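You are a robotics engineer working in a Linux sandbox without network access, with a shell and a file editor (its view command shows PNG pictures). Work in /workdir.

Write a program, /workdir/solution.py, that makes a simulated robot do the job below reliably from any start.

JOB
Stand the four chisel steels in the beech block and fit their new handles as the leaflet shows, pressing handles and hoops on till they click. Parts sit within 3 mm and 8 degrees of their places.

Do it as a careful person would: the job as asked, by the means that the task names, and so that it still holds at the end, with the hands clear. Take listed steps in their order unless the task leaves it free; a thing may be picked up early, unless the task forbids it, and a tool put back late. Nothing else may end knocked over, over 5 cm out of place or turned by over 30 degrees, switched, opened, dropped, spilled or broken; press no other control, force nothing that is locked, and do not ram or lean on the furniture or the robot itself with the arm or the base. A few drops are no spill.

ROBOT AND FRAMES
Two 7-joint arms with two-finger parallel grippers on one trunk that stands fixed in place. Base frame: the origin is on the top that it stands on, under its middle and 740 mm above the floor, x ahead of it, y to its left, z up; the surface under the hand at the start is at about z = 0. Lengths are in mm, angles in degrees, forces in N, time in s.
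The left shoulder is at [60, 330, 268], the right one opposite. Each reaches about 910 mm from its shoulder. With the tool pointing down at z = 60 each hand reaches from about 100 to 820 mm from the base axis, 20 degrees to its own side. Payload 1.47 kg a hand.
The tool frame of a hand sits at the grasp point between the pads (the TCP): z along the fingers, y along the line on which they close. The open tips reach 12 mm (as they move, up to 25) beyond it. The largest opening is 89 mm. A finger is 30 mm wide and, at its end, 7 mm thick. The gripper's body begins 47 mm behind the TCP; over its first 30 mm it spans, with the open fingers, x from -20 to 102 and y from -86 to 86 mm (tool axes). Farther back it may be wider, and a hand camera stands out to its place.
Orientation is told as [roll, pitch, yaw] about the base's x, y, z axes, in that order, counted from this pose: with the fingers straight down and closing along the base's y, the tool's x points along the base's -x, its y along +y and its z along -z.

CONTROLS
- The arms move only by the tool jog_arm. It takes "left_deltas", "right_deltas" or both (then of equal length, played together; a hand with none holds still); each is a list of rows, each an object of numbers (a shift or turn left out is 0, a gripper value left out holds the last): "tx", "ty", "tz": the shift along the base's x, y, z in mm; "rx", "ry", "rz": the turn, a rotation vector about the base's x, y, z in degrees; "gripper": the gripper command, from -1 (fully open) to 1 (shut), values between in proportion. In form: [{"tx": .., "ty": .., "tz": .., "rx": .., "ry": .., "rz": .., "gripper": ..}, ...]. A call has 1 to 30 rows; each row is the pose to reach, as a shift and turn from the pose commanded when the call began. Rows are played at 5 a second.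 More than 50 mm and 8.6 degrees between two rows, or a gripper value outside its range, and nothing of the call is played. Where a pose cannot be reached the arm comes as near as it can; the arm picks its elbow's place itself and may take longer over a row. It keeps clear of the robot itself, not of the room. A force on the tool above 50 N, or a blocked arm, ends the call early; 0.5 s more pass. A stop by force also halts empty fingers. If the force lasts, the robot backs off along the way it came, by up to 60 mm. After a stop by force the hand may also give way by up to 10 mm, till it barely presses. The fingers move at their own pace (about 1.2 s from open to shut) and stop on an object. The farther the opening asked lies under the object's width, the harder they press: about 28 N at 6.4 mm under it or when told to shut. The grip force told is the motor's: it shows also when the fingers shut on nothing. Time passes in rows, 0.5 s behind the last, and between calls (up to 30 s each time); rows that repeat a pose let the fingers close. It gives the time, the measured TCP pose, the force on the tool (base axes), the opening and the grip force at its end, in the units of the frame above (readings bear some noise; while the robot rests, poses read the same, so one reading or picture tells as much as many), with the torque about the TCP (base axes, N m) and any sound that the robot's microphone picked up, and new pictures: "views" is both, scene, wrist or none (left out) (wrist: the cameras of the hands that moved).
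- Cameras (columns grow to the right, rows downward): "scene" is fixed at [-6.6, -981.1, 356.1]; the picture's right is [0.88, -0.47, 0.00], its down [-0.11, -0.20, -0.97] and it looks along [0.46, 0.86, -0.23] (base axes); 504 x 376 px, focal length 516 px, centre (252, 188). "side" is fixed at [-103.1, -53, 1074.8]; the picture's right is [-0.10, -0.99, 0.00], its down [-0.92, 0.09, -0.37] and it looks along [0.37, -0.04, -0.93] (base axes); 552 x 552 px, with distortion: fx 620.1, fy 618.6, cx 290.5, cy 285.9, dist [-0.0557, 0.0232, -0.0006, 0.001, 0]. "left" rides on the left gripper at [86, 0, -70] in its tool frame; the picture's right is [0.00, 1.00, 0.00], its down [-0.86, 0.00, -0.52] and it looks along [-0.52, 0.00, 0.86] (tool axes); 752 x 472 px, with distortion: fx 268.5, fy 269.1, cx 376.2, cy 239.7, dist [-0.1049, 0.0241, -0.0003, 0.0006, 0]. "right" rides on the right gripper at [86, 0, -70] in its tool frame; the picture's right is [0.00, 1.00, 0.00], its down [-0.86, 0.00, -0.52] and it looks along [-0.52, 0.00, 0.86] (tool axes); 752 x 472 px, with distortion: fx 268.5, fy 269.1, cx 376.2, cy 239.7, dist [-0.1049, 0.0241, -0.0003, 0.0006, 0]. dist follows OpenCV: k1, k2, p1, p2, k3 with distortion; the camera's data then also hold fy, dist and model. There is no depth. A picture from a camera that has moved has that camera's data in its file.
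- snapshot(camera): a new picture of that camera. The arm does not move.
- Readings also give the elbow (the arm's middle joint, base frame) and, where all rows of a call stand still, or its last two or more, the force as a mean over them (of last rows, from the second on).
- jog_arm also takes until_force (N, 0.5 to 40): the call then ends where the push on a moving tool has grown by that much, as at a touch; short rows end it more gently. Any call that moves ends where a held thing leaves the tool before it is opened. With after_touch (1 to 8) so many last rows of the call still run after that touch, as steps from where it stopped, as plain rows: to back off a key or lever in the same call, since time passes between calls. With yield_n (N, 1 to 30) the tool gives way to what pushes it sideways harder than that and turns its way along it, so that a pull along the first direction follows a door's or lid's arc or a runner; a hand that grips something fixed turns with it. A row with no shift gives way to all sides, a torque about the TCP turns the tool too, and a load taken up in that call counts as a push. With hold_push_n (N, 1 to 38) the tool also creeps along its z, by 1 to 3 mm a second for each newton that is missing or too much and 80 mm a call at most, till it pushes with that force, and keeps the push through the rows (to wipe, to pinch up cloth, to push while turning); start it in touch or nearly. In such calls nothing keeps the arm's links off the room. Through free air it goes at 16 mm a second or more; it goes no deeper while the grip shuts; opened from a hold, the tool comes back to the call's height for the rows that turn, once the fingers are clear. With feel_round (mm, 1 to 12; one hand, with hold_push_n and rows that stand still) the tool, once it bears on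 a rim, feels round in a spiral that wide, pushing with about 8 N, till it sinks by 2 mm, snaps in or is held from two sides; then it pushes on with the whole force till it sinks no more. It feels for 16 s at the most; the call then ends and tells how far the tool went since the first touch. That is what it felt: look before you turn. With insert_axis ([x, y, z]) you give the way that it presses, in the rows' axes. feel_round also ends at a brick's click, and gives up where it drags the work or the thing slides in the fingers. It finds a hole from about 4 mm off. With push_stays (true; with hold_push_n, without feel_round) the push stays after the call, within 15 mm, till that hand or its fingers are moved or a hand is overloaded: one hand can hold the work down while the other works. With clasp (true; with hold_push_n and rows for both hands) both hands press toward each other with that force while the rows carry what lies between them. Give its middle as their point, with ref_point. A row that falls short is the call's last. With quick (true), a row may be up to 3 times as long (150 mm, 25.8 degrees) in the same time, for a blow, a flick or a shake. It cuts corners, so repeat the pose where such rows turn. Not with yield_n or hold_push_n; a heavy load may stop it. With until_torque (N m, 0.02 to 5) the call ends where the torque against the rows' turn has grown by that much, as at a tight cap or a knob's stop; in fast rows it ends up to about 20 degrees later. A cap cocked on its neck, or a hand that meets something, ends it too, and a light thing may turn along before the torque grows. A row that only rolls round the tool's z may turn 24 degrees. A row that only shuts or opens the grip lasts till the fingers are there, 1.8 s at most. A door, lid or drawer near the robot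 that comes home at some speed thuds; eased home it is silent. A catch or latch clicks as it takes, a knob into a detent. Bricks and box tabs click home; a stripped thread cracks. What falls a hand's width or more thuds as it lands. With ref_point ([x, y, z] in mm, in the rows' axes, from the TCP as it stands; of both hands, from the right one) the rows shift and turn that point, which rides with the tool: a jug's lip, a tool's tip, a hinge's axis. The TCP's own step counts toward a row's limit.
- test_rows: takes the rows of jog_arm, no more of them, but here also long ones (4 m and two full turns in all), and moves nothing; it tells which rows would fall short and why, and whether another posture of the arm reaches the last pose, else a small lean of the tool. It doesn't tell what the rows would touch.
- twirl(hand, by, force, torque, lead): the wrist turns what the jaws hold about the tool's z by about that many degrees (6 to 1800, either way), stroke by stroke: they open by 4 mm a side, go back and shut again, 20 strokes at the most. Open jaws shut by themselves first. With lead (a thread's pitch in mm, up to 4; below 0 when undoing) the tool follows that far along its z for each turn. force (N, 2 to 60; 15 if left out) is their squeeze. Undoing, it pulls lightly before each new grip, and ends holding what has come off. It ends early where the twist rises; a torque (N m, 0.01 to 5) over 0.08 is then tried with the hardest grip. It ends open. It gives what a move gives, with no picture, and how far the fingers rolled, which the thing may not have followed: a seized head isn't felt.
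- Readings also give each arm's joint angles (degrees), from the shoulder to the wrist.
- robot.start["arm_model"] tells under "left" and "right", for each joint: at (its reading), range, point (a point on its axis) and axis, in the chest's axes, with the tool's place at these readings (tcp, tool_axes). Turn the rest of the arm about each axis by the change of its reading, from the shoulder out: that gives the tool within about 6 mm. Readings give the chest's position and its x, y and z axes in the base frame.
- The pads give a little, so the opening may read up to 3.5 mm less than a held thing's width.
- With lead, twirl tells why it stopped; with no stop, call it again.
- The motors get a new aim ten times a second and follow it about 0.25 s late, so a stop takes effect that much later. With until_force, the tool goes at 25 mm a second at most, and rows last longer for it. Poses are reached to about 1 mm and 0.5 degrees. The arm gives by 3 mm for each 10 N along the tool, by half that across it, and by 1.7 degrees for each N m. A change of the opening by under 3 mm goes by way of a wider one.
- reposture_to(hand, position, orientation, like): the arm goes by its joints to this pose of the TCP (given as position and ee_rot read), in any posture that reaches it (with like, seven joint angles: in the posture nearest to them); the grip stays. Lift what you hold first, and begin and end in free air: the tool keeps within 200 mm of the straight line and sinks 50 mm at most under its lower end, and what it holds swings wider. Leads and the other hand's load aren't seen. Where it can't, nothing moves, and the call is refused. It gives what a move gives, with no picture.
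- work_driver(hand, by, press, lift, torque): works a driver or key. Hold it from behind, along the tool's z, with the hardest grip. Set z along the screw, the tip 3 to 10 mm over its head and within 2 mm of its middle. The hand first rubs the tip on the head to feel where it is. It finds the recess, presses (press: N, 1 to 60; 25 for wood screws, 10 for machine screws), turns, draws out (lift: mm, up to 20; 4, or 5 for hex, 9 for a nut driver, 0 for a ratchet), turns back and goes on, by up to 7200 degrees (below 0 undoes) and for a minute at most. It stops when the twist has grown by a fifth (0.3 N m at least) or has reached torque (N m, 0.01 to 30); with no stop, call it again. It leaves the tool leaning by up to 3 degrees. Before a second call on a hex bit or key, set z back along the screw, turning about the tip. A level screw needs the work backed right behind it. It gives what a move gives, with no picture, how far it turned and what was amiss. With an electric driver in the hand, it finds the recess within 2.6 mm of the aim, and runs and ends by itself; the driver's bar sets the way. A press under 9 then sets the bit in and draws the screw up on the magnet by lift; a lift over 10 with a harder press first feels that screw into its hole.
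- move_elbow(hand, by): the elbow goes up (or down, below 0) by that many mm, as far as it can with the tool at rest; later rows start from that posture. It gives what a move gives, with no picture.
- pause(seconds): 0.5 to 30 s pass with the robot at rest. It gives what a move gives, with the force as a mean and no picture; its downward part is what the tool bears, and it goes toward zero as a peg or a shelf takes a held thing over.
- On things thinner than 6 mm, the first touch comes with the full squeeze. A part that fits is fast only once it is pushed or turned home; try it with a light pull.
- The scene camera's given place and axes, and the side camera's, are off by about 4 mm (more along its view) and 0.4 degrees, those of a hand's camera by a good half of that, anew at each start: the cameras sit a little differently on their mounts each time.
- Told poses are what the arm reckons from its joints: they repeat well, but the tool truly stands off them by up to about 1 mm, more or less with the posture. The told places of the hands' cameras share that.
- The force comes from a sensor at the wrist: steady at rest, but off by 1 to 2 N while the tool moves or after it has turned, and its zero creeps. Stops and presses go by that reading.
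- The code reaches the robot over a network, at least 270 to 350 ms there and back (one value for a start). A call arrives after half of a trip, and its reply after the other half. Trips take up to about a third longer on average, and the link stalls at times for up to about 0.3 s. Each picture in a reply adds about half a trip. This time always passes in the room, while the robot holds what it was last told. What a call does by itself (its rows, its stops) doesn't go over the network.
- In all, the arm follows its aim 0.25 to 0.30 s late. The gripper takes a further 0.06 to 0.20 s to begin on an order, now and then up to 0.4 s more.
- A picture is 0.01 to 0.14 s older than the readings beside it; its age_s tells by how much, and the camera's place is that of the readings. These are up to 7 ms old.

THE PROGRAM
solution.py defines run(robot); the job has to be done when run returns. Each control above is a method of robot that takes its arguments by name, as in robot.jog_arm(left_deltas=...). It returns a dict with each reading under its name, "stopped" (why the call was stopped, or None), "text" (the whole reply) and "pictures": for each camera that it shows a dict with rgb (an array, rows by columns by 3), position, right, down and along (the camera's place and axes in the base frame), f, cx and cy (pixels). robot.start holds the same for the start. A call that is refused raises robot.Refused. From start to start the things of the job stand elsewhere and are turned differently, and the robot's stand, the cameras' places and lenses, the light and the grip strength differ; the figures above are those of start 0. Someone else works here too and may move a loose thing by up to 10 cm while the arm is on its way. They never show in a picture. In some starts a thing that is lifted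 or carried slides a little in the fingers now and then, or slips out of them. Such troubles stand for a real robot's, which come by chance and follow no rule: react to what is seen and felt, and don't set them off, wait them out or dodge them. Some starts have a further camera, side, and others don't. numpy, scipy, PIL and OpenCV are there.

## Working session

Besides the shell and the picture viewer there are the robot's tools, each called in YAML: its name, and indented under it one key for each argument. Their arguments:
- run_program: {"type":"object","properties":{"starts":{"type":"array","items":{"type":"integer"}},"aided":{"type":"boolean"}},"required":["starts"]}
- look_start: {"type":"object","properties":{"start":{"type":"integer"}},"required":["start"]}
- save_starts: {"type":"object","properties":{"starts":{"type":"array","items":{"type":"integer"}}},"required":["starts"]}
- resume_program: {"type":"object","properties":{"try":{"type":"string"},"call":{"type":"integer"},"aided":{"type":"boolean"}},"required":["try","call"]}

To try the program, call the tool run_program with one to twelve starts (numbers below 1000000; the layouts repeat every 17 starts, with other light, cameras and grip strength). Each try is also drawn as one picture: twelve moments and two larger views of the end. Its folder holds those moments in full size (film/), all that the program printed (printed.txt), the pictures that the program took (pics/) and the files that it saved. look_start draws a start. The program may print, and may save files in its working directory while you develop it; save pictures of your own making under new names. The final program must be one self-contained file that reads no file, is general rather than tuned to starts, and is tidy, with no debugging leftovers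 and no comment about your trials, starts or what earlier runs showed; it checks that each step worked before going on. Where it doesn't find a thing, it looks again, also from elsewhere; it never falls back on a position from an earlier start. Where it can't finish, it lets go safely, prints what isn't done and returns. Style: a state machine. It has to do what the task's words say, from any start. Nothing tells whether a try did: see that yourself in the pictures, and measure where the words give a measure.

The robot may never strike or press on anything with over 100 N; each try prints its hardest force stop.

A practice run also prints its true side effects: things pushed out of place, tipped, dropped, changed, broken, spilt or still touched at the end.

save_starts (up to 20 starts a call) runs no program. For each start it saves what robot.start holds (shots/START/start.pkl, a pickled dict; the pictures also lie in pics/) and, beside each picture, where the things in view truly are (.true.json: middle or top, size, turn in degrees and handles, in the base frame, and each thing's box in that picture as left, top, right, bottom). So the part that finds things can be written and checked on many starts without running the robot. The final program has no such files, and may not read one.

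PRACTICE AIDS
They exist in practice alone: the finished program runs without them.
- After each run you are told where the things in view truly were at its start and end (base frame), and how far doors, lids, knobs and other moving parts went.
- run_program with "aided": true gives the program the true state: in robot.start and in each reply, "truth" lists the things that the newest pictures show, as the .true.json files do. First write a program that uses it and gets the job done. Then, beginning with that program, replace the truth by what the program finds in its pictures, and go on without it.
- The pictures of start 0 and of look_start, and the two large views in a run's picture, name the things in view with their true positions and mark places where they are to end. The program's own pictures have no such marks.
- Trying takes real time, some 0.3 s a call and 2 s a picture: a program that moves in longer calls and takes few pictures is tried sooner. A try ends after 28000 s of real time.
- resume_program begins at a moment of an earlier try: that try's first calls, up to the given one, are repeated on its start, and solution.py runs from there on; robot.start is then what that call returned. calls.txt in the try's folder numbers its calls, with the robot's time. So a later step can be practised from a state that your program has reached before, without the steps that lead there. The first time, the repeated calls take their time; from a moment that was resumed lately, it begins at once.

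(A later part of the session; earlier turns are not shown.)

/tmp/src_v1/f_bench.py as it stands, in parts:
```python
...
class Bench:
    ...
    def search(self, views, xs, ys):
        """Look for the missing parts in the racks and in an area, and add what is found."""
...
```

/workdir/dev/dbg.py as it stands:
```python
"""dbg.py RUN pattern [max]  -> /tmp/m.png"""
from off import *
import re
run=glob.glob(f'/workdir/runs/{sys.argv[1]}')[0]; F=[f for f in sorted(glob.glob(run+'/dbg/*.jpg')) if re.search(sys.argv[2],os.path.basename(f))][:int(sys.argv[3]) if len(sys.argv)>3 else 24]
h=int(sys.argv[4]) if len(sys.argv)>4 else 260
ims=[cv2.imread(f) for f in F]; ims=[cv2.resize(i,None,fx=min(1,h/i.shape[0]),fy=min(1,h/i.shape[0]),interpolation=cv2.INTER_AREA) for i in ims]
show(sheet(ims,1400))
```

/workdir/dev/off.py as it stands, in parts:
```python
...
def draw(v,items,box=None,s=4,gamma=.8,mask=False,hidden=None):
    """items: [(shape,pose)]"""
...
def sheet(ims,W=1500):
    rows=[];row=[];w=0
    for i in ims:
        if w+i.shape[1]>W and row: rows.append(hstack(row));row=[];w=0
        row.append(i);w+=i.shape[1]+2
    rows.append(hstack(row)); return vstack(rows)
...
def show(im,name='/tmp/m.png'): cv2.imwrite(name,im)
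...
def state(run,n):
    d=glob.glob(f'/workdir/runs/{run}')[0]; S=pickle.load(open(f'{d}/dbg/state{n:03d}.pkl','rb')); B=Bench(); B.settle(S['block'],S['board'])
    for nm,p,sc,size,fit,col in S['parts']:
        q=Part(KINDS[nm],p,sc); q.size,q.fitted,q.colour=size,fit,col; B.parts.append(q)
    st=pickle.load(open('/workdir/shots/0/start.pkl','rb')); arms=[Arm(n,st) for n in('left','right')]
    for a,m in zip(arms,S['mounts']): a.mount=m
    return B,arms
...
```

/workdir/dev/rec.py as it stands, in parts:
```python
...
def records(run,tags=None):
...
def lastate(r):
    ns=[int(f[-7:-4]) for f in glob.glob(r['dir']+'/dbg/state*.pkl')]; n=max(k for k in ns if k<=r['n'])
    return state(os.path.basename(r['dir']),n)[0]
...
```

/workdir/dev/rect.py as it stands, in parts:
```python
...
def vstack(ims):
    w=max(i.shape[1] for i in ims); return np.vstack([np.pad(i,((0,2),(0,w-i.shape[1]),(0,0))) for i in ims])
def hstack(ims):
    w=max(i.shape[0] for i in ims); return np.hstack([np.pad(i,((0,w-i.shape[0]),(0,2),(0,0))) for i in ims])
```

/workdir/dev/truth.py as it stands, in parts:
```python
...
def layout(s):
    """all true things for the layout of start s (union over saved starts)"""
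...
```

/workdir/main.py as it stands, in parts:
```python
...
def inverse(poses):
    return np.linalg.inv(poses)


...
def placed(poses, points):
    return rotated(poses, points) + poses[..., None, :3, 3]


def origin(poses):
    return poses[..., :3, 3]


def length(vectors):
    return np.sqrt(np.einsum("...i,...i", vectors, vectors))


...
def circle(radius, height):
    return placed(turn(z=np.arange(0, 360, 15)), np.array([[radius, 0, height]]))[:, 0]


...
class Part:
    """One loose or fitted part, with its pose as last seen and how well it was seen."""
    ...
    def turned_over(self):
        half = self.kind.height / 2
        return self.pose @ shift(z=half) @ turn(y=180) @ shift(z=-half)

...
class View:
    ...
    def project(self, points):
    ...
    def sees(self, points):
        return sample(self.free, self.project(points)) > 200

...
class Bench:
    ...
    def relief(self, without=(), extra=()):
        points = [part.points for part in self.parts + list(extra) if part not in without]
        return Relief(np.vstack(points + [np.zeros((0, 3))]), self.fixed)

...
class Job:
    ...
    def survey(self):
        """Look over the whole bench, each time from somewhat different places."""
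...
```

```bash
cd /workdir; sed -n 28,145p runs/028_start77/log.txt | cut -c1-210
```

```text
    sight_slot 0.78 [-0.3  0.3  0. ] [-0.  -0.   0.1]
   #89 jog_arm 3 STOP row 22:  [336.6 110.9 167.9] F [0.6 0.2 0. ] w 6.7
    check 0.56 [-0.3  0.1 29.9] axis [-0. -0.] [335.7 110.7  99.9] TRUE[-0.7  0.3  0.1] t0 y-90
#91 t224 locate 30 mm steel [435.1 216.1  20.9] -> slot 3
    fit 30 mm steel 1 0.57 [434.5 216.   18.9] d [-0.5 -0.1 -2. ] lean 88 TRUE[-0.5  1.   1.1] t89 y134
    fit 30 mm steel 2 0.52 [435.  216.2  20.4] d [0.5 0.2 1.5] lean 88 TRUE[-1.   0.8 -0.4] t89 y134
    plan 30 mm steel left 9.7 fit +28 -60 w 6.6 22.6 z 42.6
   #101 jog_arm 4 STOP row 16:  [486.  263.5  41.1] F [-0.1  0.4  0.7] w 22.4
    held 0.59 [ 0.8 -0.8 -1.6] [ -2.3 -32.4   8.1] TRUE[-3.5 -0.3 -1.6] t28 y104 my y-80
!! align: the 30 mm steel doesn't sit in the fingers as it should
#108 t260 recover
#108 t260 try_again
    held 0.53 [0.1 0.1 0.3] [-0.2  2.3  3.3] TRUE[-3.   0.6 -0. ] t4 y97 my y-87
    sight_slot 0.81 [-0.7 -0.7 -0. ] [-0. -0.  0.]
    held 0.64 [0.1 0.2 0.2] [0.1 2.4 3.4] TRUE[-0.2  0.9 -0.2] t2 y94 my y-86
    sight_slot 0.82 [-0.1  0.2 -0. ] [-0. -0. -0.]
    held 0.63 [ 0.2 -0.1  0. ] [ 0.   0.  -0.1] TRUE[ 0.4  0.8 -0.8] t0 y90 my y-90
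    sight_slot 0.74 [-0.1 -0.2 -0. ] [-0. -0.  0.]
   #116 jog_arm 3 STOP row 22:  [322.4  35.9 180.5] F [ 0.1  0.  -0.1] w 6.7
    check 0.59 [ 0.5  0.7 30.6] axis [0.4 0.3] [335.9  32.6 100.6] TRUE[ 0.1  0.4 -0.6] t1 y90
#118 t282 locate ferrule [164.1 365.7   7.9] -> slot 0
    fit ferrule 1 0.69 [163.9 366.1   8. ] d [-0.2  0.4  0.1] lean 0 TRUE[-0.9  0.9  0. ] t0
    REHEARSAL failed left [178.5 357.7  72.5] (row 5: the arm would meet the robot's body; short by 20.0 mm and 5.0 degrees; no clear posture reaches the last pose fr [ -5.8 -42.8  -2.1 156.6  -4.2  90.9  -6. ]
    fit ferrule 2 0.71 [163.6 366.3   8. ] d [-0.3  0.1 -0. ] lean 0 TRUE[-0.6  0.7  0. ] t0
    orient ferrule lean 0  conv 0.00 -> 0.22 TRUE[-0.6  0.7  0. ] t0
    plan ferrule left 6.9 fit -30 -31 w 23 39 z 33.5
    fit ferrule 1 0.67 [163.1 366.1   8. ] d [-0.5 -0.2 -0. ] lean 0 TRUE[-0.1  0.9  0. ] t0
   #130 jog_arm 4  [162.8 366.2  33.4] F [0.1 0.  0.2] w 39.0
   #132 jog_arm   out of reach, approached as far as the arm can: row 2 (row 2: the arm would meet the robot's body; short by 6.0 mm and 0.0 degrees) [162.7 366.4  46.6] F [ 0.5  0.2 -0.4] w 23.0
!! take: the left arm fell short of its goal ('left', [-17.0, -24.2, -9.8, 174.2, -1.1, 59.8, 6.2], [162.7, 366.4, 46.6], [0.5, 0.2, -0.4], ['t: 307.6', 'left_gripper_width: 23.0', 'left_grip_force: 23.6', "lef
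#132 t308 recover
#132 t308 try_again
   #133 jog_arm   out of reach, approached as far as the arm can: row 1 (row 1: the arm would meet the robot's body; short by 4.0 mm and 0.0 degrees) [162.6 366.6  47.6] F [ 0.6  0.  -0.3] w 23.0
!! try_again: the left arm fell short of its goal ('left', [-17.1, -24.4, -9.8, 174.1, -1.1, 60.1, 6.2], [162.6, 366.6, 47.6], [0.6, 0.0, -0.3], ['t: 308.6', 'left_gripper_width: 23.0', 'left_grip_force: 23.9',
#133 t309 recover
#133 t309 try_again
   #134 jog_arm   out of reach, approached as far as the arm can: row 1 (row 1: the arm would meet the robot's body; short by 5.0 mm and 0.0 degrees) [162.7 366.6  47.5] F [ 0.5  0.1 -0.4] w 23.0
!! try_again: the left arm fell short of its goal ('left', [-17.0, -24.4, -9.8, 174.1, -1.1, 60.1, 6.2], [162.7, 366.6, 47.5], [0.5, 0.1, -0.4], ['t: 309.7', 'left_gripper_width: 23.0', 'left_grip_force: 23.3',
#134 t310 recover
#134 t310 try_again
   #135 jog_arm   out of reach, approached as far as the arm can: row 1 (row 1: the arm would meet the robot's body; short by 5.0 mm and 0.0 degrees) [162.7 366.6  47.5] F [ 0.5  0.  -0.2] w 23.0
!! try_again: the left arm fell short of its goal ('left', [-17.0, -24.4, -9.8, 174.1, -1.1, 60.1, 6.2], [162.7, 366.6, 47.5], [0.5, 0.0, -0.2], ['t: 310.7', 'left_gripper_width: 23.0', 'left_grip_force: 24.2',
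#135 t311 recover
#135 t311 try_again
   #136 jog_arm   out of reach, approached as far as the arm can: row 1 (row 1: the arm would meet the robot's body; short by 5.0 mm and 0.0 degrees) [162.7 366.6  47.5] F [ 0.5  0.1 -0.3] w 23.0
!! try_again: the left arm fell short of its goal ('left', [-17.0, -24.4, -9.8, 174.1, -1.1, 60.1, 6.2], [162.7, 366.6, 47.5], [0.5, 0.1, -0.3], ['t: 311.8', 'left_gripper_width: 23.0', 'left_grip_force: 24.0',
#136 t312 recover
#136 t312 try_again
   #137 jog_arm   out of reach, approached as far as the arm can: row 1 (row 1: the arm would meet the robot's body; short by 5.0 mm and 0.0 degrees) [162.7 366.6  47.5] F [ 0.4 -0.1 -0.3] w 23.0
!! try_again: the left arm fell short of its goal ('left', [-17.0, -24.4, -9.8, 174.1, -1.1, 60.1, 6.2], [162.7, 366.6, 47.5], [0.4, -0.1, -0.3], ['t: 312.8', 'left_gripper_width: 23.0', 'left_grip_force: 23.5'
#137 t313 recover
#137 t313 try_again
#137 t313 let_go
   #138 jog_arm 3 STOP row 8:  [162.9 366.3  33.4] F [-0.5 -0.3  0.9] w 23.0
#140 t318 locate ferrule [162.4 366.3  22. ] -> slot 0
    fit ferrule 1 0.22 [163.  365.5  21.5] d [ 0.5 -0.8 -0.6] lean 3 TRUE[  0.    1.5 -13.5] t0
    fit ferrule 2 0.25 [164.9 365.3  23.1] d [ 2.4 -1.   1. ] lean 7 TRUE[ -1.9   1.7 -15.1] t0
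!! a ferrule is not where it was
#144 t326 search_nearby
    is_in_place 0.88 [0.6 0.1 0.1] [ 0.   0.  -0.1]
    is_in_place 0.85 [ 0.1 -0.   0. ] [-0.  -0.   0.1]
    found han(175,62,0)0.81 han(330,-49,0)0.74 han(432,135,0)0.72 han(327,-194,0)0.68 fer(533,462,0)0.77 fer(202,117,0)0.73 fer(397,534,0)0.64 hoo(413,-143,0)0.86 hoo(125,209,0)0.80 hoo(230,66,0)0.79 hoo(437,-2
#152 t341 locate ferrule [533.5 462.7   7.9] -> slot 0
    fit ferrule 1 0.73 [533.9 463.3   8. ] d [0.4 0.6 0.1] lean 0 TRUE[-0.9  0.7  0. ] t0
    fit ferrule 2 0.73 [533.6 463.    8. ] d [-0.3 -0.3 -0. ] lean 0 TRUE[-0.6  1.   0. ] t0
    orient ferrule lean 0  conv 0.00 -> 0.36 TRUE[-0.6  1.   0. ] t0
    plan ferrule left 1.2 fit +0 -1 w 23 39 z 27.7
    fit ferrule 1 0.65 [533.3 463.    8. ] d [-0.3 -0.   0. ] lean 0 TRUE[-0.3  1.   0. ] t0
   #162 jog_arm 4  [538.2 463.   27.5] F [-0.1 -0.2  0.2] w 39.0
    held 0.58 [-0.1  0.5 -0.2] [-0.1  0.7 -0. ] TRUE[-0.1  0.4 -0.1] t2
    sight_chisel 0.60 [ 1.9  0.  30. ] axis [1.2 0.1] [336.7 265.9  99.7] TRUE[-0.7  1.1  0.3] t1 y-91
   #169 jog_arm 3 STOP row 18:  [342.6 262.7 167.6] F [-0.1  0.1  0.8] w 22.7
    check 0.53 [ 3.4  0.6 77.6] axis [1.4 0.5] [338.2 266.5 147.3] TRUE[-0.2  0.5  0.7] t2
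#171 t384 locate ferrule [202.4 117.8   8.1] -> slot 1
    fit ferrule 1 0.73 [202.2 117.9   8. ] d [-0.2  0.2 -0.1] lean 0 TRUE[-1.2  1.1  0. ] t0
    fit ferrule 2 0.59 [201.2 118.4   8. ] d [-1.   0.5 -0. ] lean 0 TRUE[-0.2  0.6  0. ] t0
    orient ferrule lean 0  conv 0.00 -> 0.28 TRUE[-0.2  0.6  0. ] t0
    plan ferrule left 8.0 fit +29 +30 w 23 32 z 32.4
    fit ferrule 1 0.78 [201.7 118.2   8. ] d [ 0.5 -0.1  0. ] lean 0 TRUE[-0.7  0.8  0. ] t0
   #182 jog_arm 4  [201.3 118.8  32.4] F [ 0.1  0.1 -0.1] w 31.7
    held 0.68 [-0.4 -0.9 -0.1] [-0.6  0.1  0. ] TRUE[-0.5  0.4 -0. ] t1
    sight_chisel 0.51 [ 2.1  0.1 30. ] axis [1.9 0.1] [337.1 188.   99.8] TRUE[-1.1  1.   0.2] t1 y-90
    held 0.68 [-0.6 -1.  -0.1] [-0.6  0.1  0. ] TRUE[-0.5  0.6  0.2] t2
    sight_chisel 0.52 [ 1.8  0.2 30. ] axis [2.3 0.2] [336.7 188.1  99.8] TRUE[-0.7  0.9  0.2] t1 y-90
   #190 jog_arm 3 STOP row 18:  [339.3 189.7 172.7] F [0.1 0.2 0.1] w 23.0
    check 0.65 [ 3.9  0.8 78.2] axis [1.5 0.4] [338.8 188.7 148. ] TRUE[-0.8  0.3  0. ] t2
#192 t431 locate ferrule [397.9 534.8  19.7] -> slot 2
    fit ferrule 1 0.73 [397.8 535.   19.3] d [-0.1  0.1 -0.4] lean 0 TRUE[-0.8  1.   0.7] t0
    fit ferrule 2 0.67 [397.  535.5  19.3] d [-0.8  0.6  0. ] lean 0 TRUE[-0.   0.5  0.7] t0
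    orient ferrule lean 0  conv 0.00 -> 0.41 TRUE[-0.   0.5  0.7] t0
    plan ferrule left 0.8 fit +0 +0 w 23 39 z 39.0
    fit ferrule 1 0.60 [397.4 535.6  19.3] d [ 0.4  0.1 -0. ] lean 0 TRUE[-0.4  0.4  0.7] t0
   #202 jog_arm 4  [397.7 535.8  38.5] F [-0.2 -0.1  0.2] w 38.7
    held 0.56 [ 1.2 -0.9  1. ] [-0.   0.9 -0. ] TRUE[-1.1  0.2  0.4] t1
    sight_chisel 0.56 [ 0.1  0.8 30. ] axis [0.5 0.4] [335.2 110.7  99.9] TRUE[-0.2  0.3  0.1] t0 y-90
   #209 jog_arm 3 STOP row 19:  [334.3 110.6 166.7] F [-0.1  0.1  0.2] w 22.7
    check 0.52 [ 3.  -0.  78.3] axis [ 1.6 -0.2] [338.1 109.9 148.3] TRUE[-0.1  1.1 -0.3] t1
#211 t468 locate ferrule [164.2 365.3   8. ] -> slot 3
    fit ferrule 1 0.63 [164.5 365.4   8. ] d [0.3 0.1 0. ] lean 0 TRUE[-1.5  1.6  0. ] t0
    fit ferrule 2 0.71 [164.5 365.5   8. ] d [-0.   0.1  0. ] lean 0 TRUE[-1.5  1.5 -0. ] t0
    orient ferrule lean 0  conv 0.00 -> 0.14 TRUE[-1.5  1.5 -0. ] t0
    plan ferrule left 12.5 fit +45 +45 w 23 39 z 32.5
    fit ferrule 1 0.87 [164.4 365.7   8. ] d [-0.1  0.2 -0. ] lean 0 TRUE[-1.4  1.3  0. ] t0
   #221 jog_arm 4  [169.5 368.9  33.1] F [0.3 0.  0.1] w 38.7
    held 0.81 [ 1.1 -0.7 -1.1] [-0.9  0.4 -0. ] TRUE[-0.7  0.6  0.4] t1
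    sight_chisel 0.00 [-1. -0. 30.] axis [-2. -0.] [334.3  31.9 100. ] TRUE[ 1.7  1.1 -0. ] t1 y90
!! align: slot 4 doesn't show as it should
#226 t500 recover
#226 t500 try_again
    held 0.76 [-0.1 -0.6 -0. ] [-0.1  0.5  0. ] TRUE[-0.5  0.2 -0.3] t1
    sight_chisel 0.00 [-1. -0. 30.] axis [-2. -0.] [334.3  31.9 100. ] TRUE[ 1.7  1.1 -0. ] t1 y90
!! align: slot 4 doesn't show as it should
#230 t507 recover
#230 t507 try_again
    held 0.79 [ 0.3  0.4 -0.1] [ 0.5  0.8 -0. ] TRUE[-0.3  0.8 -0.9] t1
    sight_chisel 0.00 [-1. -0. 30.] axis [-2. -0.] [334.3  31.9 100. ] TRUE[ 1.7  1.1 -0. ] t1 y90
!! align: slot 4 doesn't show as it should
#235 t517 recover
```

```bash
cd /workdir; ls runs/028_start77/pics | grep -E '^(22[4-9]|23[0-5])_.*png'; python3 - <<'E'
import cv2,glob,numpy as np
F=sorted(f for f in glob.glob('/workdir/runs/028_start77/pics/*.png') if 224<=int(f.split('/')[-1][:3])<=231)
cv2.imwrite('/tmp/m.png',np.hstack([cv2.imread(f) for f in F[:2]]))
E
sed -n 146,160p runs/028_start77/log.txt | cut -c1-200
```

```text
227_left.png
229_left.png
232_left.png
235_left.png
#235 t517 try_again
    held 0.75 [-0.2  0.  -0.1] [ 0.8  0.8 -0. ] TRUE[-0.4 -0.1 -0. ] t0
   #242 jog_arm 3 STOP row 14:  [276.1 513.3  45.1] F [0.3 0.2 0.1] w 23.0
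#244 t537 survey
    is_in_place 0.84 [ 0.8  0.1 -0. ] [-0.  -0.  -0.1]
    is_in_place 0.80 [-0.2 -0.1  0.5] [ 0.  -0.1 -0. ]
    found han(175,62,0)0.81 han(330,-49,0)0.74 han(432,135,0)0.72 han(327,-194,0)0.68 hoo(413,-143,0)0.86 hoo(125,209,0)0.80 hoo(230,66,0)0.79 hoo(437,-295,0)0.79 fer(280,509,0)0.87 missing []
#277 t599 locate ferrule [280.8 509.   19.1] -> slot 3
    fit ferrule 1 0.75 [281.8 508.3  19.1] d [ 1.  -0.7 -0. ] lean 0 TRUE[-0.8  0.7  0.9] t0
    fit ferrule 2 0.68 [280.7 507.6  19.2] d [-1.1 -0.7  0. ] lean 0 TRUE[0.3 1.4 0.8] t0
    orient ferrule lean 0  conv 0.14 -> 0.50 TRUE[0.3 1.4 0.8] t0
    plan ferrule left 1.8 fit +0 +0 w 23 39 z 38.9
    fit ferrule 1 0.65 [280.8 507.6  19.1] d [ 0.1  0.  -0. ] lean 0 TRUE[0.2 1.4 0.9] t0
   #289 jog_arm 4  [280.8 507.   38. ] F [-0.1  0.   0.2] w 39.0
    held 0.61 [-0.4  0.1 -0.1] [-0.1  0.9  0. ] TRUE[ 0.7 -0.7  1.6] t1
```

View /tmp/m.png

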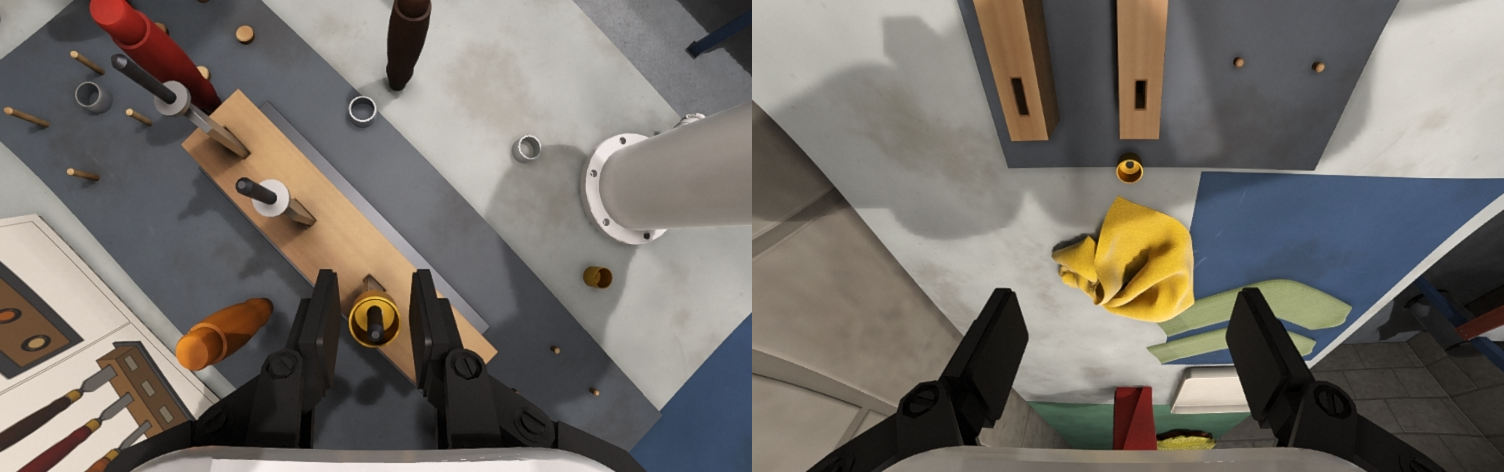

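```bash
cd /workdir/dev; python3 - <<'E'
from rec import *
ims=[]
for r in records('028_start77',['sight_chisel']):
    if 220<r['n']<232: ims.append(r['V'][0].rgb[:,:,::-1]); print(r['n'],r['V'][0].name)
show(np.hstack(ims[:2]))
E
```

```text
226 263_left.png
230 267_left.png
```

View /tmp/m.png

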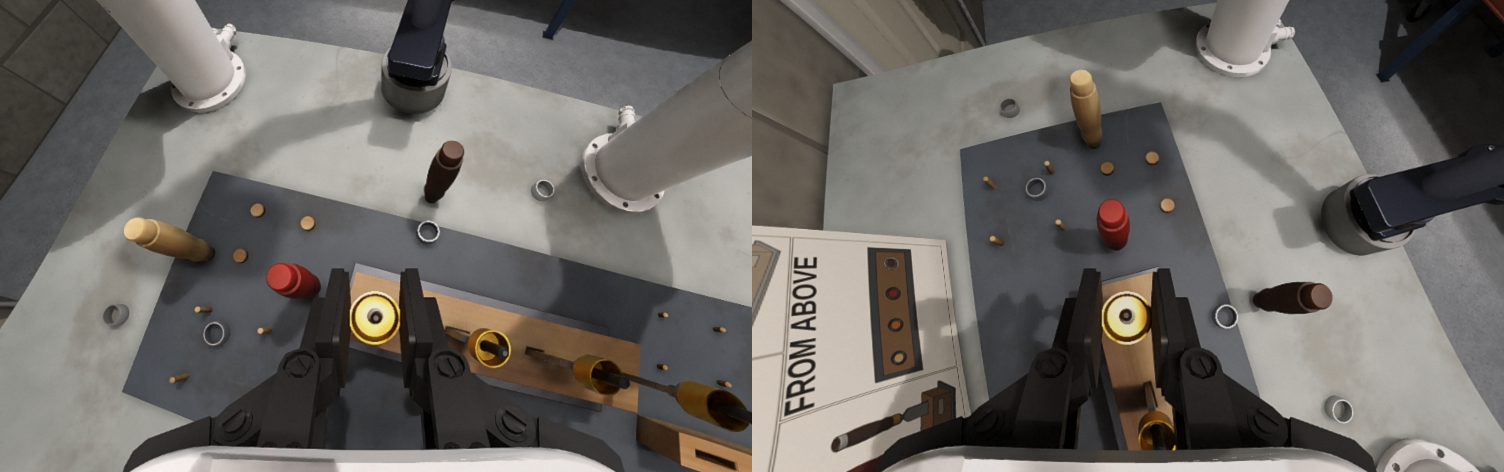

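```bash
cd /workdir; python3 - <<'E'
import glob,re,collections,numpy as np
D=collections.defaultdict(list)
for f in sorted(glob.glob('runs/02[0-8]*/log.txt')):
    cur=None
    for l in open(f):
        m=re.search(r'plan (.*?) (left|right) \S+ fit ([-+]\d+) ([-+]\d+)',l)
        if m: cur=(m[1].split()[-1],int(round(int(m[4])/15)*15))
        elif 'plan' in l or 'locate' in l or 'recover' in l: cur=None
        m=re.search(r'(sight_chisel|sight_slot) (\S+).*?(TRUE\[(.*?)\])?( t\d.*)?$',l)
        if m and cur:
            e=np.hypot(*[float(x) for x in m[4].split()[:2]]) if m[4] else np.nan
            D[cur].append((float(m[2]),e))
for k in sorted(D):
    a=np.array(D[k]); print(k,len(a),'score %.2f min %.2f'%(a[:,0].mean(),a[:,0].min()),'err %.1f max %.1f'%(np.nanmean(np.r_[a[:,1],1]),np.nanmax(np.r_[a[:,1],0])))
E
```

```text
('ferrule', -30) 7 score 0.60 min 0.55 err 1.1 max 2.4
('ferrule', -15) 13 score 0.56 min 0.41 err 0.9 max 1.8
('ferrule', 0) 59 score 0.55 min 0.43 err 1.2 max 2.8
('ferrule', 15) 2 score 0.52 min 0.48 err 0.7 max 0.8
('ferrule', 30) 2 score 0.52 min 0.51 err 1.2 max 1.5
('ferrule', 45) 1 score 0.00 min 0.00 err 1.5 max 2.0
('handle', -60) 12 score 0.46 min 0.43 err 1.6 max 2.3
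('handle', -45) 9 score 0.52 min 0.50 err 2.0 max 2.8
('handle', -30) 2 score 0.47 min 0.46 err 1.1 max 1.3
('handle', -15) 8 score 0.50 min 0.46 err 1.1 max 1.7
('handle', 0) 63 score 0.48 min 0.39 err 1.1 max 2.2
('handle', 15) 1 score 0.52 min 0.52 err 1.0 max 0.9
('handle', 60) 1 score 0.58 min 0.58 err 0.8 max 0.6
('hoop', -30) 111 score 0.69 min 0.59 err 1.0 max 2.3
('hoop', -15) 128 score 0.66 min 0.52 err 1.2 max 2.2
('hoop', 0) 220 score 0.67 min 0.48 err 1.0 max 2.3
('steel', -60) 10 score 0.75 min 0.67 err 1.0 max 0.0
('steel', -45) 29 score 0.79 min 0.73 err 1.0 max 0.0
('steel', 0) 63 score 0.84 min 0.75 err 1.0 max 0.0
('steel', 60) 2 score 0.76 min 0.75 err 1.0 max 0.0
```

```bash
cd /workdir; sed -n 26,80p runs/028_start84/log.txt | cut -c1-180
```

```text
    fit 22 mm steel 1 0.50 [417.4 364.   87.5] d [-0.8  0.4 -0. ] lean 1 TRUE[1.6 1.  0.5] t1 y-90 my y-91
   #82 jog_arm 4  [416.6 364.  155.2] F [-0.2  0.4  0. ] w 22.0
   #86 jog_arm  STOP row 12: the held thing left the tool; the commande [328.1  51.7 228.7] F [-0.2 -0.2  0.4] w 0.0
!! carry: the left arm was stopped: stopped in row 12 (left hand): the held thing left the tool; the commanded pose is now the measured one ('left', [15.5, -18.6, 28.2, 133.5, 9.3,
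#86 t212 recover
!! a 22 mm steel is not where it was
#88 t216 search_nearby
    is_in_place 0.71 [0.6 0.4 0.1] [ 0.  -0.   0.1]
    is_in_place 0.69 [-0.  -0.2  0.2] [0.  0.  0.1]
    found han(281,-196,0)0.72 han(380,-332,0)0.70 han(204,-324,87)0.63 han(42,-97,87)0.58 fer(398,160,0)0.75 fer(247,323,0)0.74 fer(129,87,0)0.69 fer(277,429,0)0.68 30 (567,432,85)
#98 t242 locate 22 mm steel [360.5 183.6  47.7] -> slot 2
    fit 22 mm steel 1 0.47 [360.4 183.9  48.1] d [-0.2  0.3  0.4] lean 61 TRUE[ 0.6  1.1 -0.1] t61 y-72
    fit 22 mm steel 2 0.49 [360.7 183.4  48.9] d [ 0.3 -0.5  0.8] lean 61 TRUE[ 0.3  1.6 -0.9] t61 y-72
    plan 22 mm steel left 8.6 fit +1 -59 w 22 38 z 55.3
   #111 jog_arm 4  [359.5 183.6  55.1] F [0.2 0.  0.2] w 37.6
    held 0.52 [ 0.4  0.8 -1. ] [-0.2  1.6 -1.4] TRUE[ 0.7  0.9 -0.7] t0 y-90 my y89
    sight_slot 0.71 [-0.6 -0.6  0.1] [-0.  0.  0.]
   #118 jog_arm 3 STOP row 5:  [288.9  10.6 147.7] F [-0.1  0.1  0.6] w 21.6
!! the 22 mm steel stopped 44 mm short of its seat
    held 0.54 [ 0.6  0.7 -2.7] [ 0.  -1.3 -6.1] TRUE[0.5 1.1 0.2] t0 y-90 my y84
    sight_slot 0.79 [0.7 0.7 0. ] [-0.  0. -0.]
    held 0.57 [ 0.7  0.6 -2.2] [-0.1  0.2 -6.4] TRUE[ 1.   1.2 -0.6] t1 y-84 my y-270
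    sight_slot 0.82 [-0.3 -0.2  0.1] [-0. -0. -0.]
   #125 jog_arm 3 STOP row 6:  [289.5  10.7 146.8] F [ 0.   0.7 -0.7] w 21.6
!! the 22 mm steel stopped 41 mm short of its seat
    held 0.55 [ 0.2  0.6 -2.7] [-0.  -1.7 -2. ] TRUE[0.2 1.  0.6] t1 y-90 my y88
    sight_slot 0.79 [0.1 0.2 0.1] [-0. -0.  0.]
    held 0.49 [ 0.6  0.7 -1.5] [-0.   1.2  0.1] TRUE[ 0.4  1.  -0.9] t2 y-88 my y-268
    sight_slot 0.81 [0.  0.2 0. ] [-0. -0.  0.]
    held 0.54 [ 0.5  0.9 -2.9] [-0.1 -1.2 -5.9] TRUE[-0.1  1.1  0.1] t2 y-90 my y84
    sight_slot 0.69 [ 0.3 -0.1  0. ] [0. 0. 0.]
   #133 jog_arm 3 STOP row 8:  [290.1  11.7 141.5] F [-1.1 -0.9 -1.3] w 21.6
   #134 jog_arm 8 STOP row 3:  [290.4  11.5 141.1] F [-0.4  0.  -1.1] w 22.0
   #135 jog_arm 14 STOP row 4:  [290.7  11.4 139.4] F [ 0.3 -0.4 -1.2] w 22.0
!! the 22 mm steel stopped 33 mm short of its seat
    held 0.56 [ 0.7  1.1 -1.5] [-0.  -0.5 -1. ] TRUE[ 0.6  0.9 -0.6] t2 y-92 my y89
    sight_slot 0.73 [-0.1 -0.1  0. ] [ 0.  0. -0.]
   #141 jog_arm 3 STOP row 6:  [288.9  10.6 147.5] F [0.1 0.3 0.6] w 22.0
!! the 22 mm steel stopped 42 mm short of its seat
    held 0.60 [ 0.4  1.  -2.6] [ 0.1 -3.8 -1.1] TRUE[0.2 1.1 0.8] t2 y-92 my y89
    sight_slot 0.78 [-0.3 -0.2  0.1] [-0.  0. -0.]
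    held 0.56 [ 0.1 -0.1  0. ] [-0.1  1.1 -0.8] TRUE[-0.1  1.1  0.8] t2 y-91 my y90
    sight_slot 0.67 [ 0.7  0.5 -0. ] [-0.  -0.   0.1]
   #148 jog_arm 3 STOP row 6:  [290.1  12.5 147.4] F [ 0.  -0.6 -0.8] w 22.0
!! the 22 mm steel stopped 41 mm short of its seat
    held 0.56 [ 0.1 -0.1  0.1] [-0.   1.  -0.9] TRUE[0.4 1.2 0.2] t2 y-91 my y89
    sight_slot 0.67 [ 0.  0. -0.] [-0. -0. -0.]
   #154 jog_arm 3 STOP row 6:  [290.3  10.2 146.6] F [ 0.2  0.6 -1. ] w 22.0
!! the 22 mm steel stopped 40 mm short of its seat
!! insert: the 22 mm steel won't go on
#154 t371 recover
#154 t371 try_again
    held 0.55 [ 0.5 -0.1 -0. ] [-0.   0.8 -0.8] TRUE[0.6 1.5 1. ] t2 y-91 my y89
    sight_slot 0.72 [-0.2 -0.1 -0. ] [-0. -0. -0.]
   #160 jog_arm 3 STOP row 15:  [289.6  11.2 123.8] F [-0.7  0.4 -1.2] w 22.0
```

```bash
cd /workdir; grep -h 'orient handle' runs/02[0-8]*/log.txt | awk '{print $4,$5,$6,$7,$8,$9,$NF}' | tr '\n' ';'; echo; grep -n -B6 -A14 'orient handle.*FLIPPED' runs/028_start87/log.txt | cut -c1-170 | head -40
```

```text
87 conv 0.00 -> 0.19 TRUE[-0.3 t88;87 conv 0.00 -> 0.17 TRUE[-0.4 t88;87 conv 0.17 -> 0.25 TRUE[-1.6 t88;88 conv 0.00 -> 0.22 TRUE[-0.5 t88;88 conv 0.00 -> 0.15 TRUE[0.4 t88;88 conv 0.15 -> 0.18 TRUE[-0.3 t88;86 conv 0.00 -> 0.22 TRUE[ t87;87 conv 0.00 -> 0.22 TRUE[ t87;87 conv 0.00 -> 0.03 TRUE[-0. t88;88 conv 0.00 -> 0.24 TRUE[-0.3 t88;88 conv 0.00 -> 0.20 TRUE[ t88;88 conv 0.20 -> 0.27 TRUE[1.1 t88;87 conv 0.00 -> 0.17 TRUE[-0.1 t88;88 conv 0.00 -> 0.24 TRUE[-0.2 t88;94 FLIPPED conv 0.00 -> 0.02 t87;86 conv 0.00 -> 0.14 TRUE[-0.7 t87;
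110-   #244 jog_arm 3 STOP row 18:  [ 336.  -119.2  167.3] F [-1.1  0.5  0.5] w 22.4
111-    check 0.50 [ 2.7 -2.2 78.3] axis [ 1.8 -0.1] [ 339.6 -119.   148.4] TRUE[-0.6  2.  -0.4] t2
112-#246 t572 locate handle [ 457.7 -448.1   14.6] -> slot 0
113-    fit handle 1 0.52 [ 458.2 -445.3   16. ] d [0.5 2.8 1.4] lean 83 TRUE[-0.2 -2.7 -1. ] t87
114-    fit handle 1 0.50 [ 458.6 -444.5   17.6] d [0.4 0.8 1.5] lean 84 TRUE[-0.6 -3.5 -2.6] t87
115-    fit handle 2 0.43 [ 458.  -445.4   15.3] d [-0.6 -0.9 -2.2] lean 82 TRUE[ 0.  -2.6 -0.3] t87
116:    orient handle lean 94 FLIPPED conv 0.00 -> 0.02 TRUE[-1.2 -0.3  1.2] t87
117-    plan handle right 8.2 fit +33 -60 w 31.6 47.6 z 32.1
118-   #258 jog_arm 4  [ 457.4 -431.2   31.4] F [-0.3 -0.4 -0.5] w 47.1
119-    held 0.36 [-0.3 -0.4 -2.1] [-0.8 -1.9  0. ] TRUE[ 1.5 -1.5  2. ] t179
120-    sight_chisel 0.50 [ 3.6 -0.2 78. ] axis [ 2.7 -0.4] [340.2 117.  147.9] TRUE[-2.2  0.   0.1] t2
121-    held 0.34 [-0.4  0.3 -1. ] [ 0.6  0.4 -0. ] TRUE[ 1.4 -0.2  1.2] t178
122-    sight_chisel 0.46 [ 3.5  0.1 77.9] axis [ 2.1 -0.1] [340.1 117.3 147.8] TRUE[-2.1 -0.3  0.2] t2
123-    held 0.37 [-0.5 -0.2 -1.1] [-0.6  0.4  0. ] TRUE[ 1.7 -1.2  1.2] t176
124-    sight_chisel 0.46 [ 3.7  0.  77.9] axis [ 2.6 -0.2] [340.3 117.2 147.8] TRUE[-2.3 -0.2  0.2] t2
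125-   #268 jog_arm 3 STOP row 6:  [362.9 112.4 243.4] F [ 0.1 -0.1  1. ] w 30.0
126-!! the handle stopped 29 mm short of its seat
127-    held 0.41 [-1.2 -0.5 -1.1] [-0.7 -0.6  0. ] TRUE[-0.5  1.1  0.8] t178
128-    sight_chisel 0.43 [ 0.9 -0.  77.8] axis [1.4 0.1] [337.4 117.2 147.7] TRUE[ 0.6 -0.2  0.3] t2
129-   #275 jog_arm 3 STOP row 6:  [322.8 118.7 245.3] F [-0.1  0.1  1. ] w 30.0
130-!! the handle stopped 29 mm short of its seat
```

```bash
cd /workdir/dev; cat > t_ori3.py <<'E'
from rec import *
ims=[]
for r in records('028_start87',['orient']):
    if r['K'] is not HANDLE: continue
    P=Part(HANDLE,r['pose']); B=lastate(r); B.parts=[q for q in B.parts if length(q.middle-P.middle)>14]; rel=B.relief()
    Q=Part(HANDLE,P.turned_over()); B.fit(P,r['V'],rel); B.fit(Q,r['V'],rel); print(r['n'],P.score,Q.score,P.middle,Q.middle)
    if len(ims)<4:
      for v in r['V']: ims+=[draw(v,[(HANDLE.shape,p.pose)],s=3,hidden=rel.hides) for p in (P,Q)]
show(sheet(ims))
E
python3 t_ori3.py
```

```text
252 0.46792305490422353 0.6449566052039302 [ 459.4  -447.65   13.94] [ 457.67 -447.8    13.61]
```

View /tmp/m.png

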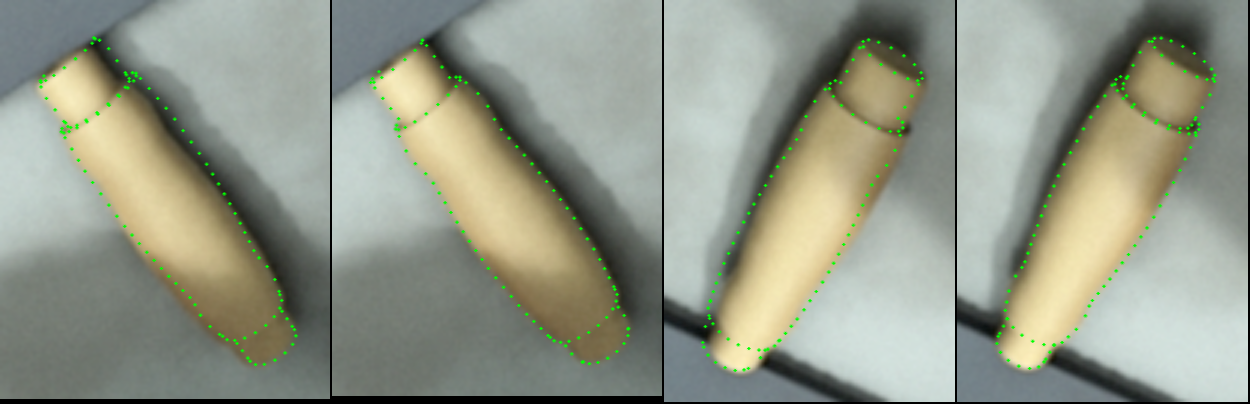

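```bash
cd /workdir; for r in 78 79 80 81 83 92; do echo == $r; grep -n '!!' runs/028_start$r/log.txt | cut -c1-130; done; grep -h 'orient \(hoop\|ferrule\)' runs/028*/log.txt | python3 -c "
import sys,re,collections
D=collections.defaultdict(list)
for l in sys.stdin:
    m=re.search(r'orient (\w+) lean (\d+).*-> (\S+)',l); D[m[1],round(int(m[2])/45)*45].append(float(m[3]))
for k in D: print(k,sorted(D[k])[:14],len(D[k]))"; sed -n 150,160p runs/028_start84/log.txt | cut -c1-170;  sed -n 218,228p runs/028_start84/log.txt | cut -c1-170
```

```text
== 78
43:!! align: the 30 mm steel doesn't sit in the fingers as it should
99:!! a ferrule is not where it was
227:!! All four chisels are fitted.
== 79
62:!! take: the left arm was stopped: stopped in row 6 (left hand): the held thing left the tool; the commanded pose is now the me
64:!! a ferrule is not where it was
135:!! carry: the right arm was stopped: stopped in row 9 (right hand): the held thing left the tool; the commanded pose is now th
137:!! a handle is not where it was
243:!! All four chisels are fitted.
== 80
38:!! the 30 mm steel stopped 42 mm short of its seat
157:!! a hoop is not where it was
205:!! All four chisels are fitted.
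== 81
218:!! All four chisels are fitted.
== 83
40:!! carry: the left arm was stopped: stopped in row 7 (left hand): the held thing left the tool; the commanded pose is now the m
42:!! a 30 mm steel is not where it was
234:!! All four chisels are fitted.
== 92
46:!! carry: the right arm was stopped: stopped in row 20 (right hand): the held thing left the tool; the commanded pose is now th
48:!! a 30 mm steel is not where it was
69:!! align: the 30 mm steel doesn't sit in the fingers as it should
73:!! align: the 30 mm steel doesn't sit in the fingers as it should
138:!! a handle is not where it was
220:!! a hoop is not where it was
276:!! All four chisels are fitted.
('ferrule', 0) [0.14, 0.15, 0.17, 0.2, 0.21, 0.21, 0.22, 0.22, 0.22, 0.23, 0.23, 0.23, 0.24, 0.25] 44
('hoop', 0) [0.09, 0.1, 0.11, 0.11, 0.12, 0.12, 0.12, 0.12, 0.12, 0.12, 0.12, 0.12, 0.13, 0.13] 39
('ferrule', 90) [0.19] 1
('hoop', 45) [0.08, 0.12, 0.14, 0.15] 4
('ferrule', 45) [0.07, 0.28, 0.33, 0.44] 4
#293 t677 locate handle [ 42.9 -97.8  14.3] -> slot 1
    fit handle 1 0.60 [ 42.1 -97.8  12.3] d [-0.8 -0.  -2. ] lean 86 TRUE[0.9 1.8 2.7] t88
    REHEARSAL failed right [  16.2 -142.   190.5] (row 20: the arm would meet the robot's body; short by 4.0 mm and 7.0 degrees; another posture of the arm reaches the la
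    fit handle 2 0.64 [ 43.1 -97.7  14.1] d [1.  0.2 1.8] lean 87 TRUE[-0.1  1.7  0.9] t88
    orient handle lean 87  conv 0.00 -> 0.17 TRUE[-0.1  1.7  0.9] t88
    plan handle right 13.2 fit +44 -44 w 31.6 47.6 z 37.6
   #309 jog_arm 4  [  21.6 -111.3   38. ] F [ 0.1 -0.1 -0.2] w 47.5
!! carry: no way found for the right arm
#311 t724 recover
#311 t724 try_again
    held 0.65 [-0.5  0.6 -1.6] [-0.5  0.6  0. ] TRUE[0.8 0.6 1.9] t1
#432 t995 locate hoop [ 556.5 -208.     6.3] -> slot 2
    fit hoop 1 0.67 [ 556.3 -208.     6.3] d [-0.2 -0.1  0. ] lean 0 TRUE[-0.3  0.  -0.3] t0
    fit hoop 2 0.72 [ 556.2 -209.2    6.2] d [-0.1 -1.2 -0.1] lean 0 TRUE[-0.2  1.2 -0.2] t0
    orient hoop lean 0  conv 0.00 -> 0.11 TRUE[-0.2  1.2 -0.2] t0
    plan hoop right 2.4 fit +0 +0 w 27.6 43.6 z 28.0
    fit hoop 1 0.73 [ 556.  -208.4    6.3] d [-0.2  0.8  0.1] lean 0 TRUE[-0.   0.4 -0.3] t0
   #445 jog_arm 4 STOP row 8:  [ 556.  -213.2   36.8] F [ 0.3 -0.5  0. ] w 43.2
!! take: the fingers did not get hold of the hoop
#445 t1030 recover
#446 t1033 search_nearby
    is_in_place 0.84 [ 0.3 -0.8 -0.6] [0.  0.  0.1]
```

```bash
cd /workdir; sed -n 228,244p runs/028_start84/log.txt | cut -c1-230; python3 dev/dbg.py 028_start84 '^44[0-5]_' 6 300
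```

```text
    is_in_place 0.84 [ 0.3 -0.8 -0.6] [0.  0.  0.1]
    is_in_place 0.86 [-0.5 -0.1 -0.3] [ 0.  0. -0.]
    found hoo(158,0,45)0.67 hoo(556,-208,0)0.73 missing []
#455 t1054 locate hoop [158.2   0.8  13.7] -> slot 2
    fit hoop 1 0.65 [158.    1.5  13.6] d [-0.3  0.7 -0.1] lean 44 TRUE[0.  0.5 0.4] t44
    fit hoop 2 0.65 [157.    0.8  15.5] d [-1.  -0.7  1.9] lean 44 TRUE[ 1.   1.2 -1.5] t44
    orient hoop lean 44  conv 0.00 -> 0.14 TRUE[ 1.   1.2 -1.5] t44
    plan hoop left 10.5 PARK [409.7  -0.7  11.8] +13 -30 w 27.6 43.6 z 34.7
   #468 jog_arm 4 STOP row 18:  [147.7   0.8  32.3] F [-0.6  1.1  1.7] w 43.2
    held 0.70 [-1.5 -0.2 -1.4] [ 0.4 -0.  -0. ] TRUE[-0.6 -0.5 -0.9] t1
   #476 jog_arm 3  [413.    3.9  41.9] F [ 0.1 -0.1  0.2] w 27.5
#478 t1106 locate hoop [409.7  -0.7  18.1] -> slot 2
    fit hoop 1 0.77 [409.   -0.7  18.1] d [-0.6 -0.1  0. ] lean 0 TRUE[-0.   0.7 -0.1] t0
    fit hoop 2 0.68 [409.3  -2.1  18. ] d [ 0.2 -1.4 -0.1] lean 0 TRUE[-0.3  2.1  0. ] t0
    orient hoop lean 0  conv 0.14 -> 0.25 TRUE[-0.3  2.1  0. ] t0
    plan hoop right 2.2 fit +0 +0 w 27.6 43.6 z 39.8
    fit hoop 1 0.81 [409.2  -1.1  18.1] d [-0.1  1.   0.1] lean 0 TRUE[-0.2  1.1 -0.1] t0
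```

View /tmp/m.png

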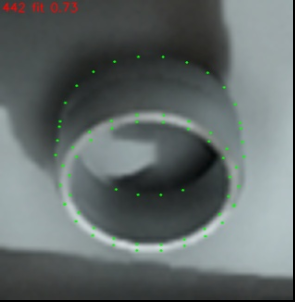

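```bash
cd /workdir/dev; python3 - <<'E'
from rec import *
ims=[]
for r in records('028_start84',['orient']):
    if 430<r['n']<445 or r['n']>490:
        print(r['n'],[v.name for v in r['V']]); k=int(r['V'][-1].name[:3]); ims.append(r['V'][0].rgb[:,:,::-1])
        F=[f for f in sorted(glob.glob(r['dir']+'/pics/*.png')) if int(os.path.basename(f)[:3])>k]; ims.append(cv2.imread(F[0])); break
show(np.hstack(ims[:2]))
E
cd ..; sed -n 245,262p runs/028_start84/log.txt | cut -c1-200 | grep -v 'sight\|orient'
```

```text
439 ['486_right.png', '489_right.png']
   #491 jog_arm 4  [420.8  -3.8  39.9] F [-0.1  0.4 -0.5] w 43.6
    held 0.58 [-0.2 -0.5 -0. ] [-0.1  0.1  0. ] TRUE[0.1 0.1 0.1] t1
   #498 jog_arm 3 STOP row 11:  heard: snap [293.2  11.3 270.8] F [ 0.4 -0.3 -2. ] w 27.5
#500 t1162 locate hoop [ 556.  -208.4    6.3] -> slot 3
    fit hoop 1 0.67 [ 555.8 -208.     6.3] d [-0.3  0.4  0. ] lean 0 TRUE[ 0.2 -0.  -0.3] t0
    fit hoop 2 0.75 [ 556.1 -208.5    6.3] d [ 0.3 -0.5 -0. ] lean 0 TRUE[-0.1  0.5 -0.3] t0
    plan hoop right 7.0 fit -30 -32 w 27.6 43.6 z 32.1
    fit hoop 1 0.73 [ 557.2 -210.1    6.3] d [ 1.1 -1.7  0. ] lean 0 TRUE[-1.2  2.1 -0.3] t0
   #511 jog_arm 4  [ 558.  -211.8   32.7] F [ 0.5 -0.3  0.5] w 43.9
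   #515 jog_arm  STOP row 1: the held thing left the tool; the commanded [ 558.8 -211.8   81.7] F [ 0.3 -0.1  2.1] w 0.0
!! carry: the right arm was stopped: stopped in row 1 (right hand): the held thing left the tool; the commanded pose is now the measured one ('right', [-17.3, 30.7, 23.0, 105.3, 17.7, 60.8, 53.4], [55
#515 t1194 recover
!! a hoop is not where it was
#517 t1200 search_nearby
    is_in_place 0.83 [-0.4 -0.8 -0.7] [ 0.  -0.   0.1]
    is_in_place 0.81 [-0.5 -0.  -0.4] [0. 0. 0.]
```

View /tmp/m.png

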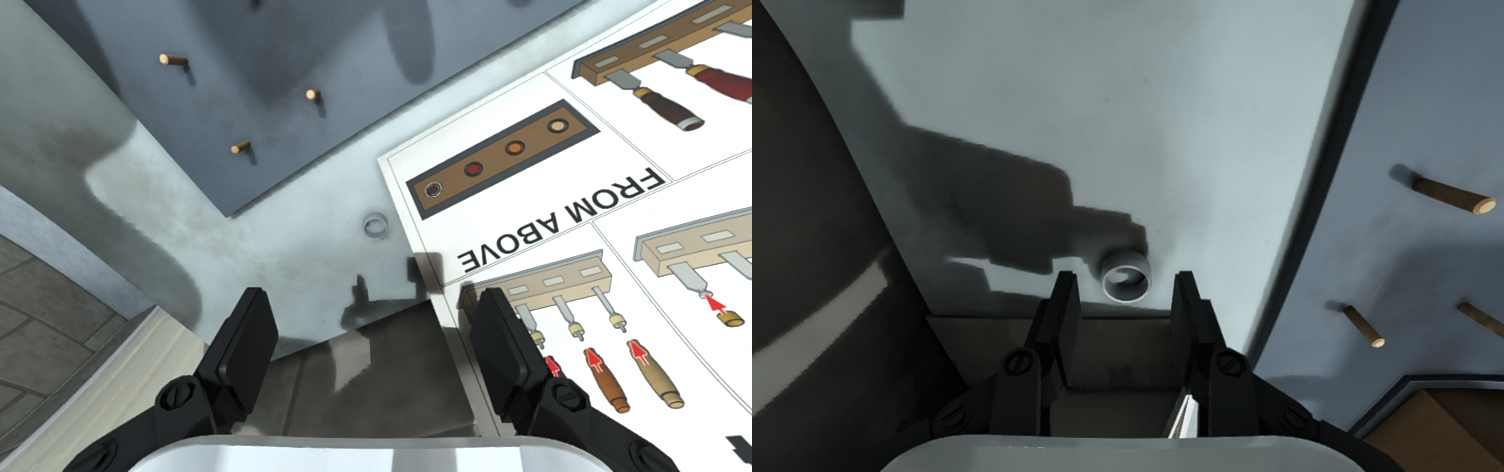

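```bash
cd /workdir/dev; python3 - <<'E'
from rec import *
from scipy.optimize import least_squares
for r in records('028_start84',['orient']):
    if 430<r['n']<445:
        v=r['V'][0]; B=lastate(r)
        s=least_squares(lambda p:v.project(np.array([[p[0],p[1],0.]]))[0]-(378,157),[500,-170]); print(s.x,placed(inverse(B.board),np.r_[s.x,0][None]),origin(B.board))
        y=s.x[1]
        for px in((430,300),(468,420)):
            s=least_squares(lambda p:v.project(np.array([[p[0],y,p[1]]]))[0]-px,[550,60]); print(s.x)
        break
print([ (t['name'],t['centre'],t.get('size')) for t in layout(16) if not any(k in t['name'] for k in('hoop','handle','ferr','chisel'))])
E
grep -n "#44[0-5]" ../runs/028_start84/calls.txt | head -3; sed -n 488,494p ../runs/028_start84/calls.txt | cut -c1-250
```

```text
[ 495.92 -169.58] [[ 211.02 -219.01   -0.08]] [284.66  49.2   -0.53]
[562.27 134.79]
[583.13 201.  ]
[]
488 1139.3 s jog_arm
489 1140.0 s test_rows
490 1141.5 s jog_arm
491 1144.6 s jog_arm
492 1146.7 s jog_arm
493 1148.8 s jog_arm
494 1149.2 s test_rows
```

```bash
cd /workdir/dev; python3 - <<'E'
from rec import *
ims=[]
for s in (84,77):
    arms,V=survey(s); B,_=state('028_start%d'%s,sorted(int(f[-7:-4]) for f in glob.glob('/workdir/runs/028_start%d/dbg/state*.pkl'%s))[0] if 0 else min(n for n in [int(f[-7:-4]) for f in glob.glob('/workdir/runs/028_start%d/dbg/state*.pkl'%s)] if n>10))
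    V=V[:14]
    t=np.linspace(0,1,25)[:,None]
    P=np.vstack([np.array([205,y,8])+t*np.array([156,0,257]) for y in(-215,235)]+[np.array([205,-215,8])+t*[0,450,0]]+[np.array([361,-215,265])+t*[0,450,0]]); P=placed(B.board,P)
    V.sort(key=lambda v:-v.sees(P).sum())
    for v in V[:2]:
        im=v.rgb[:,:,::-1].copy()
        for u in v.project(P): cv2.circle(im,(int(u[0]),int(u[1])),2,(0,0,255),-1)
        ims.append(im)
show(sheet(ims,1520))
E
```

```text
(no output)
```

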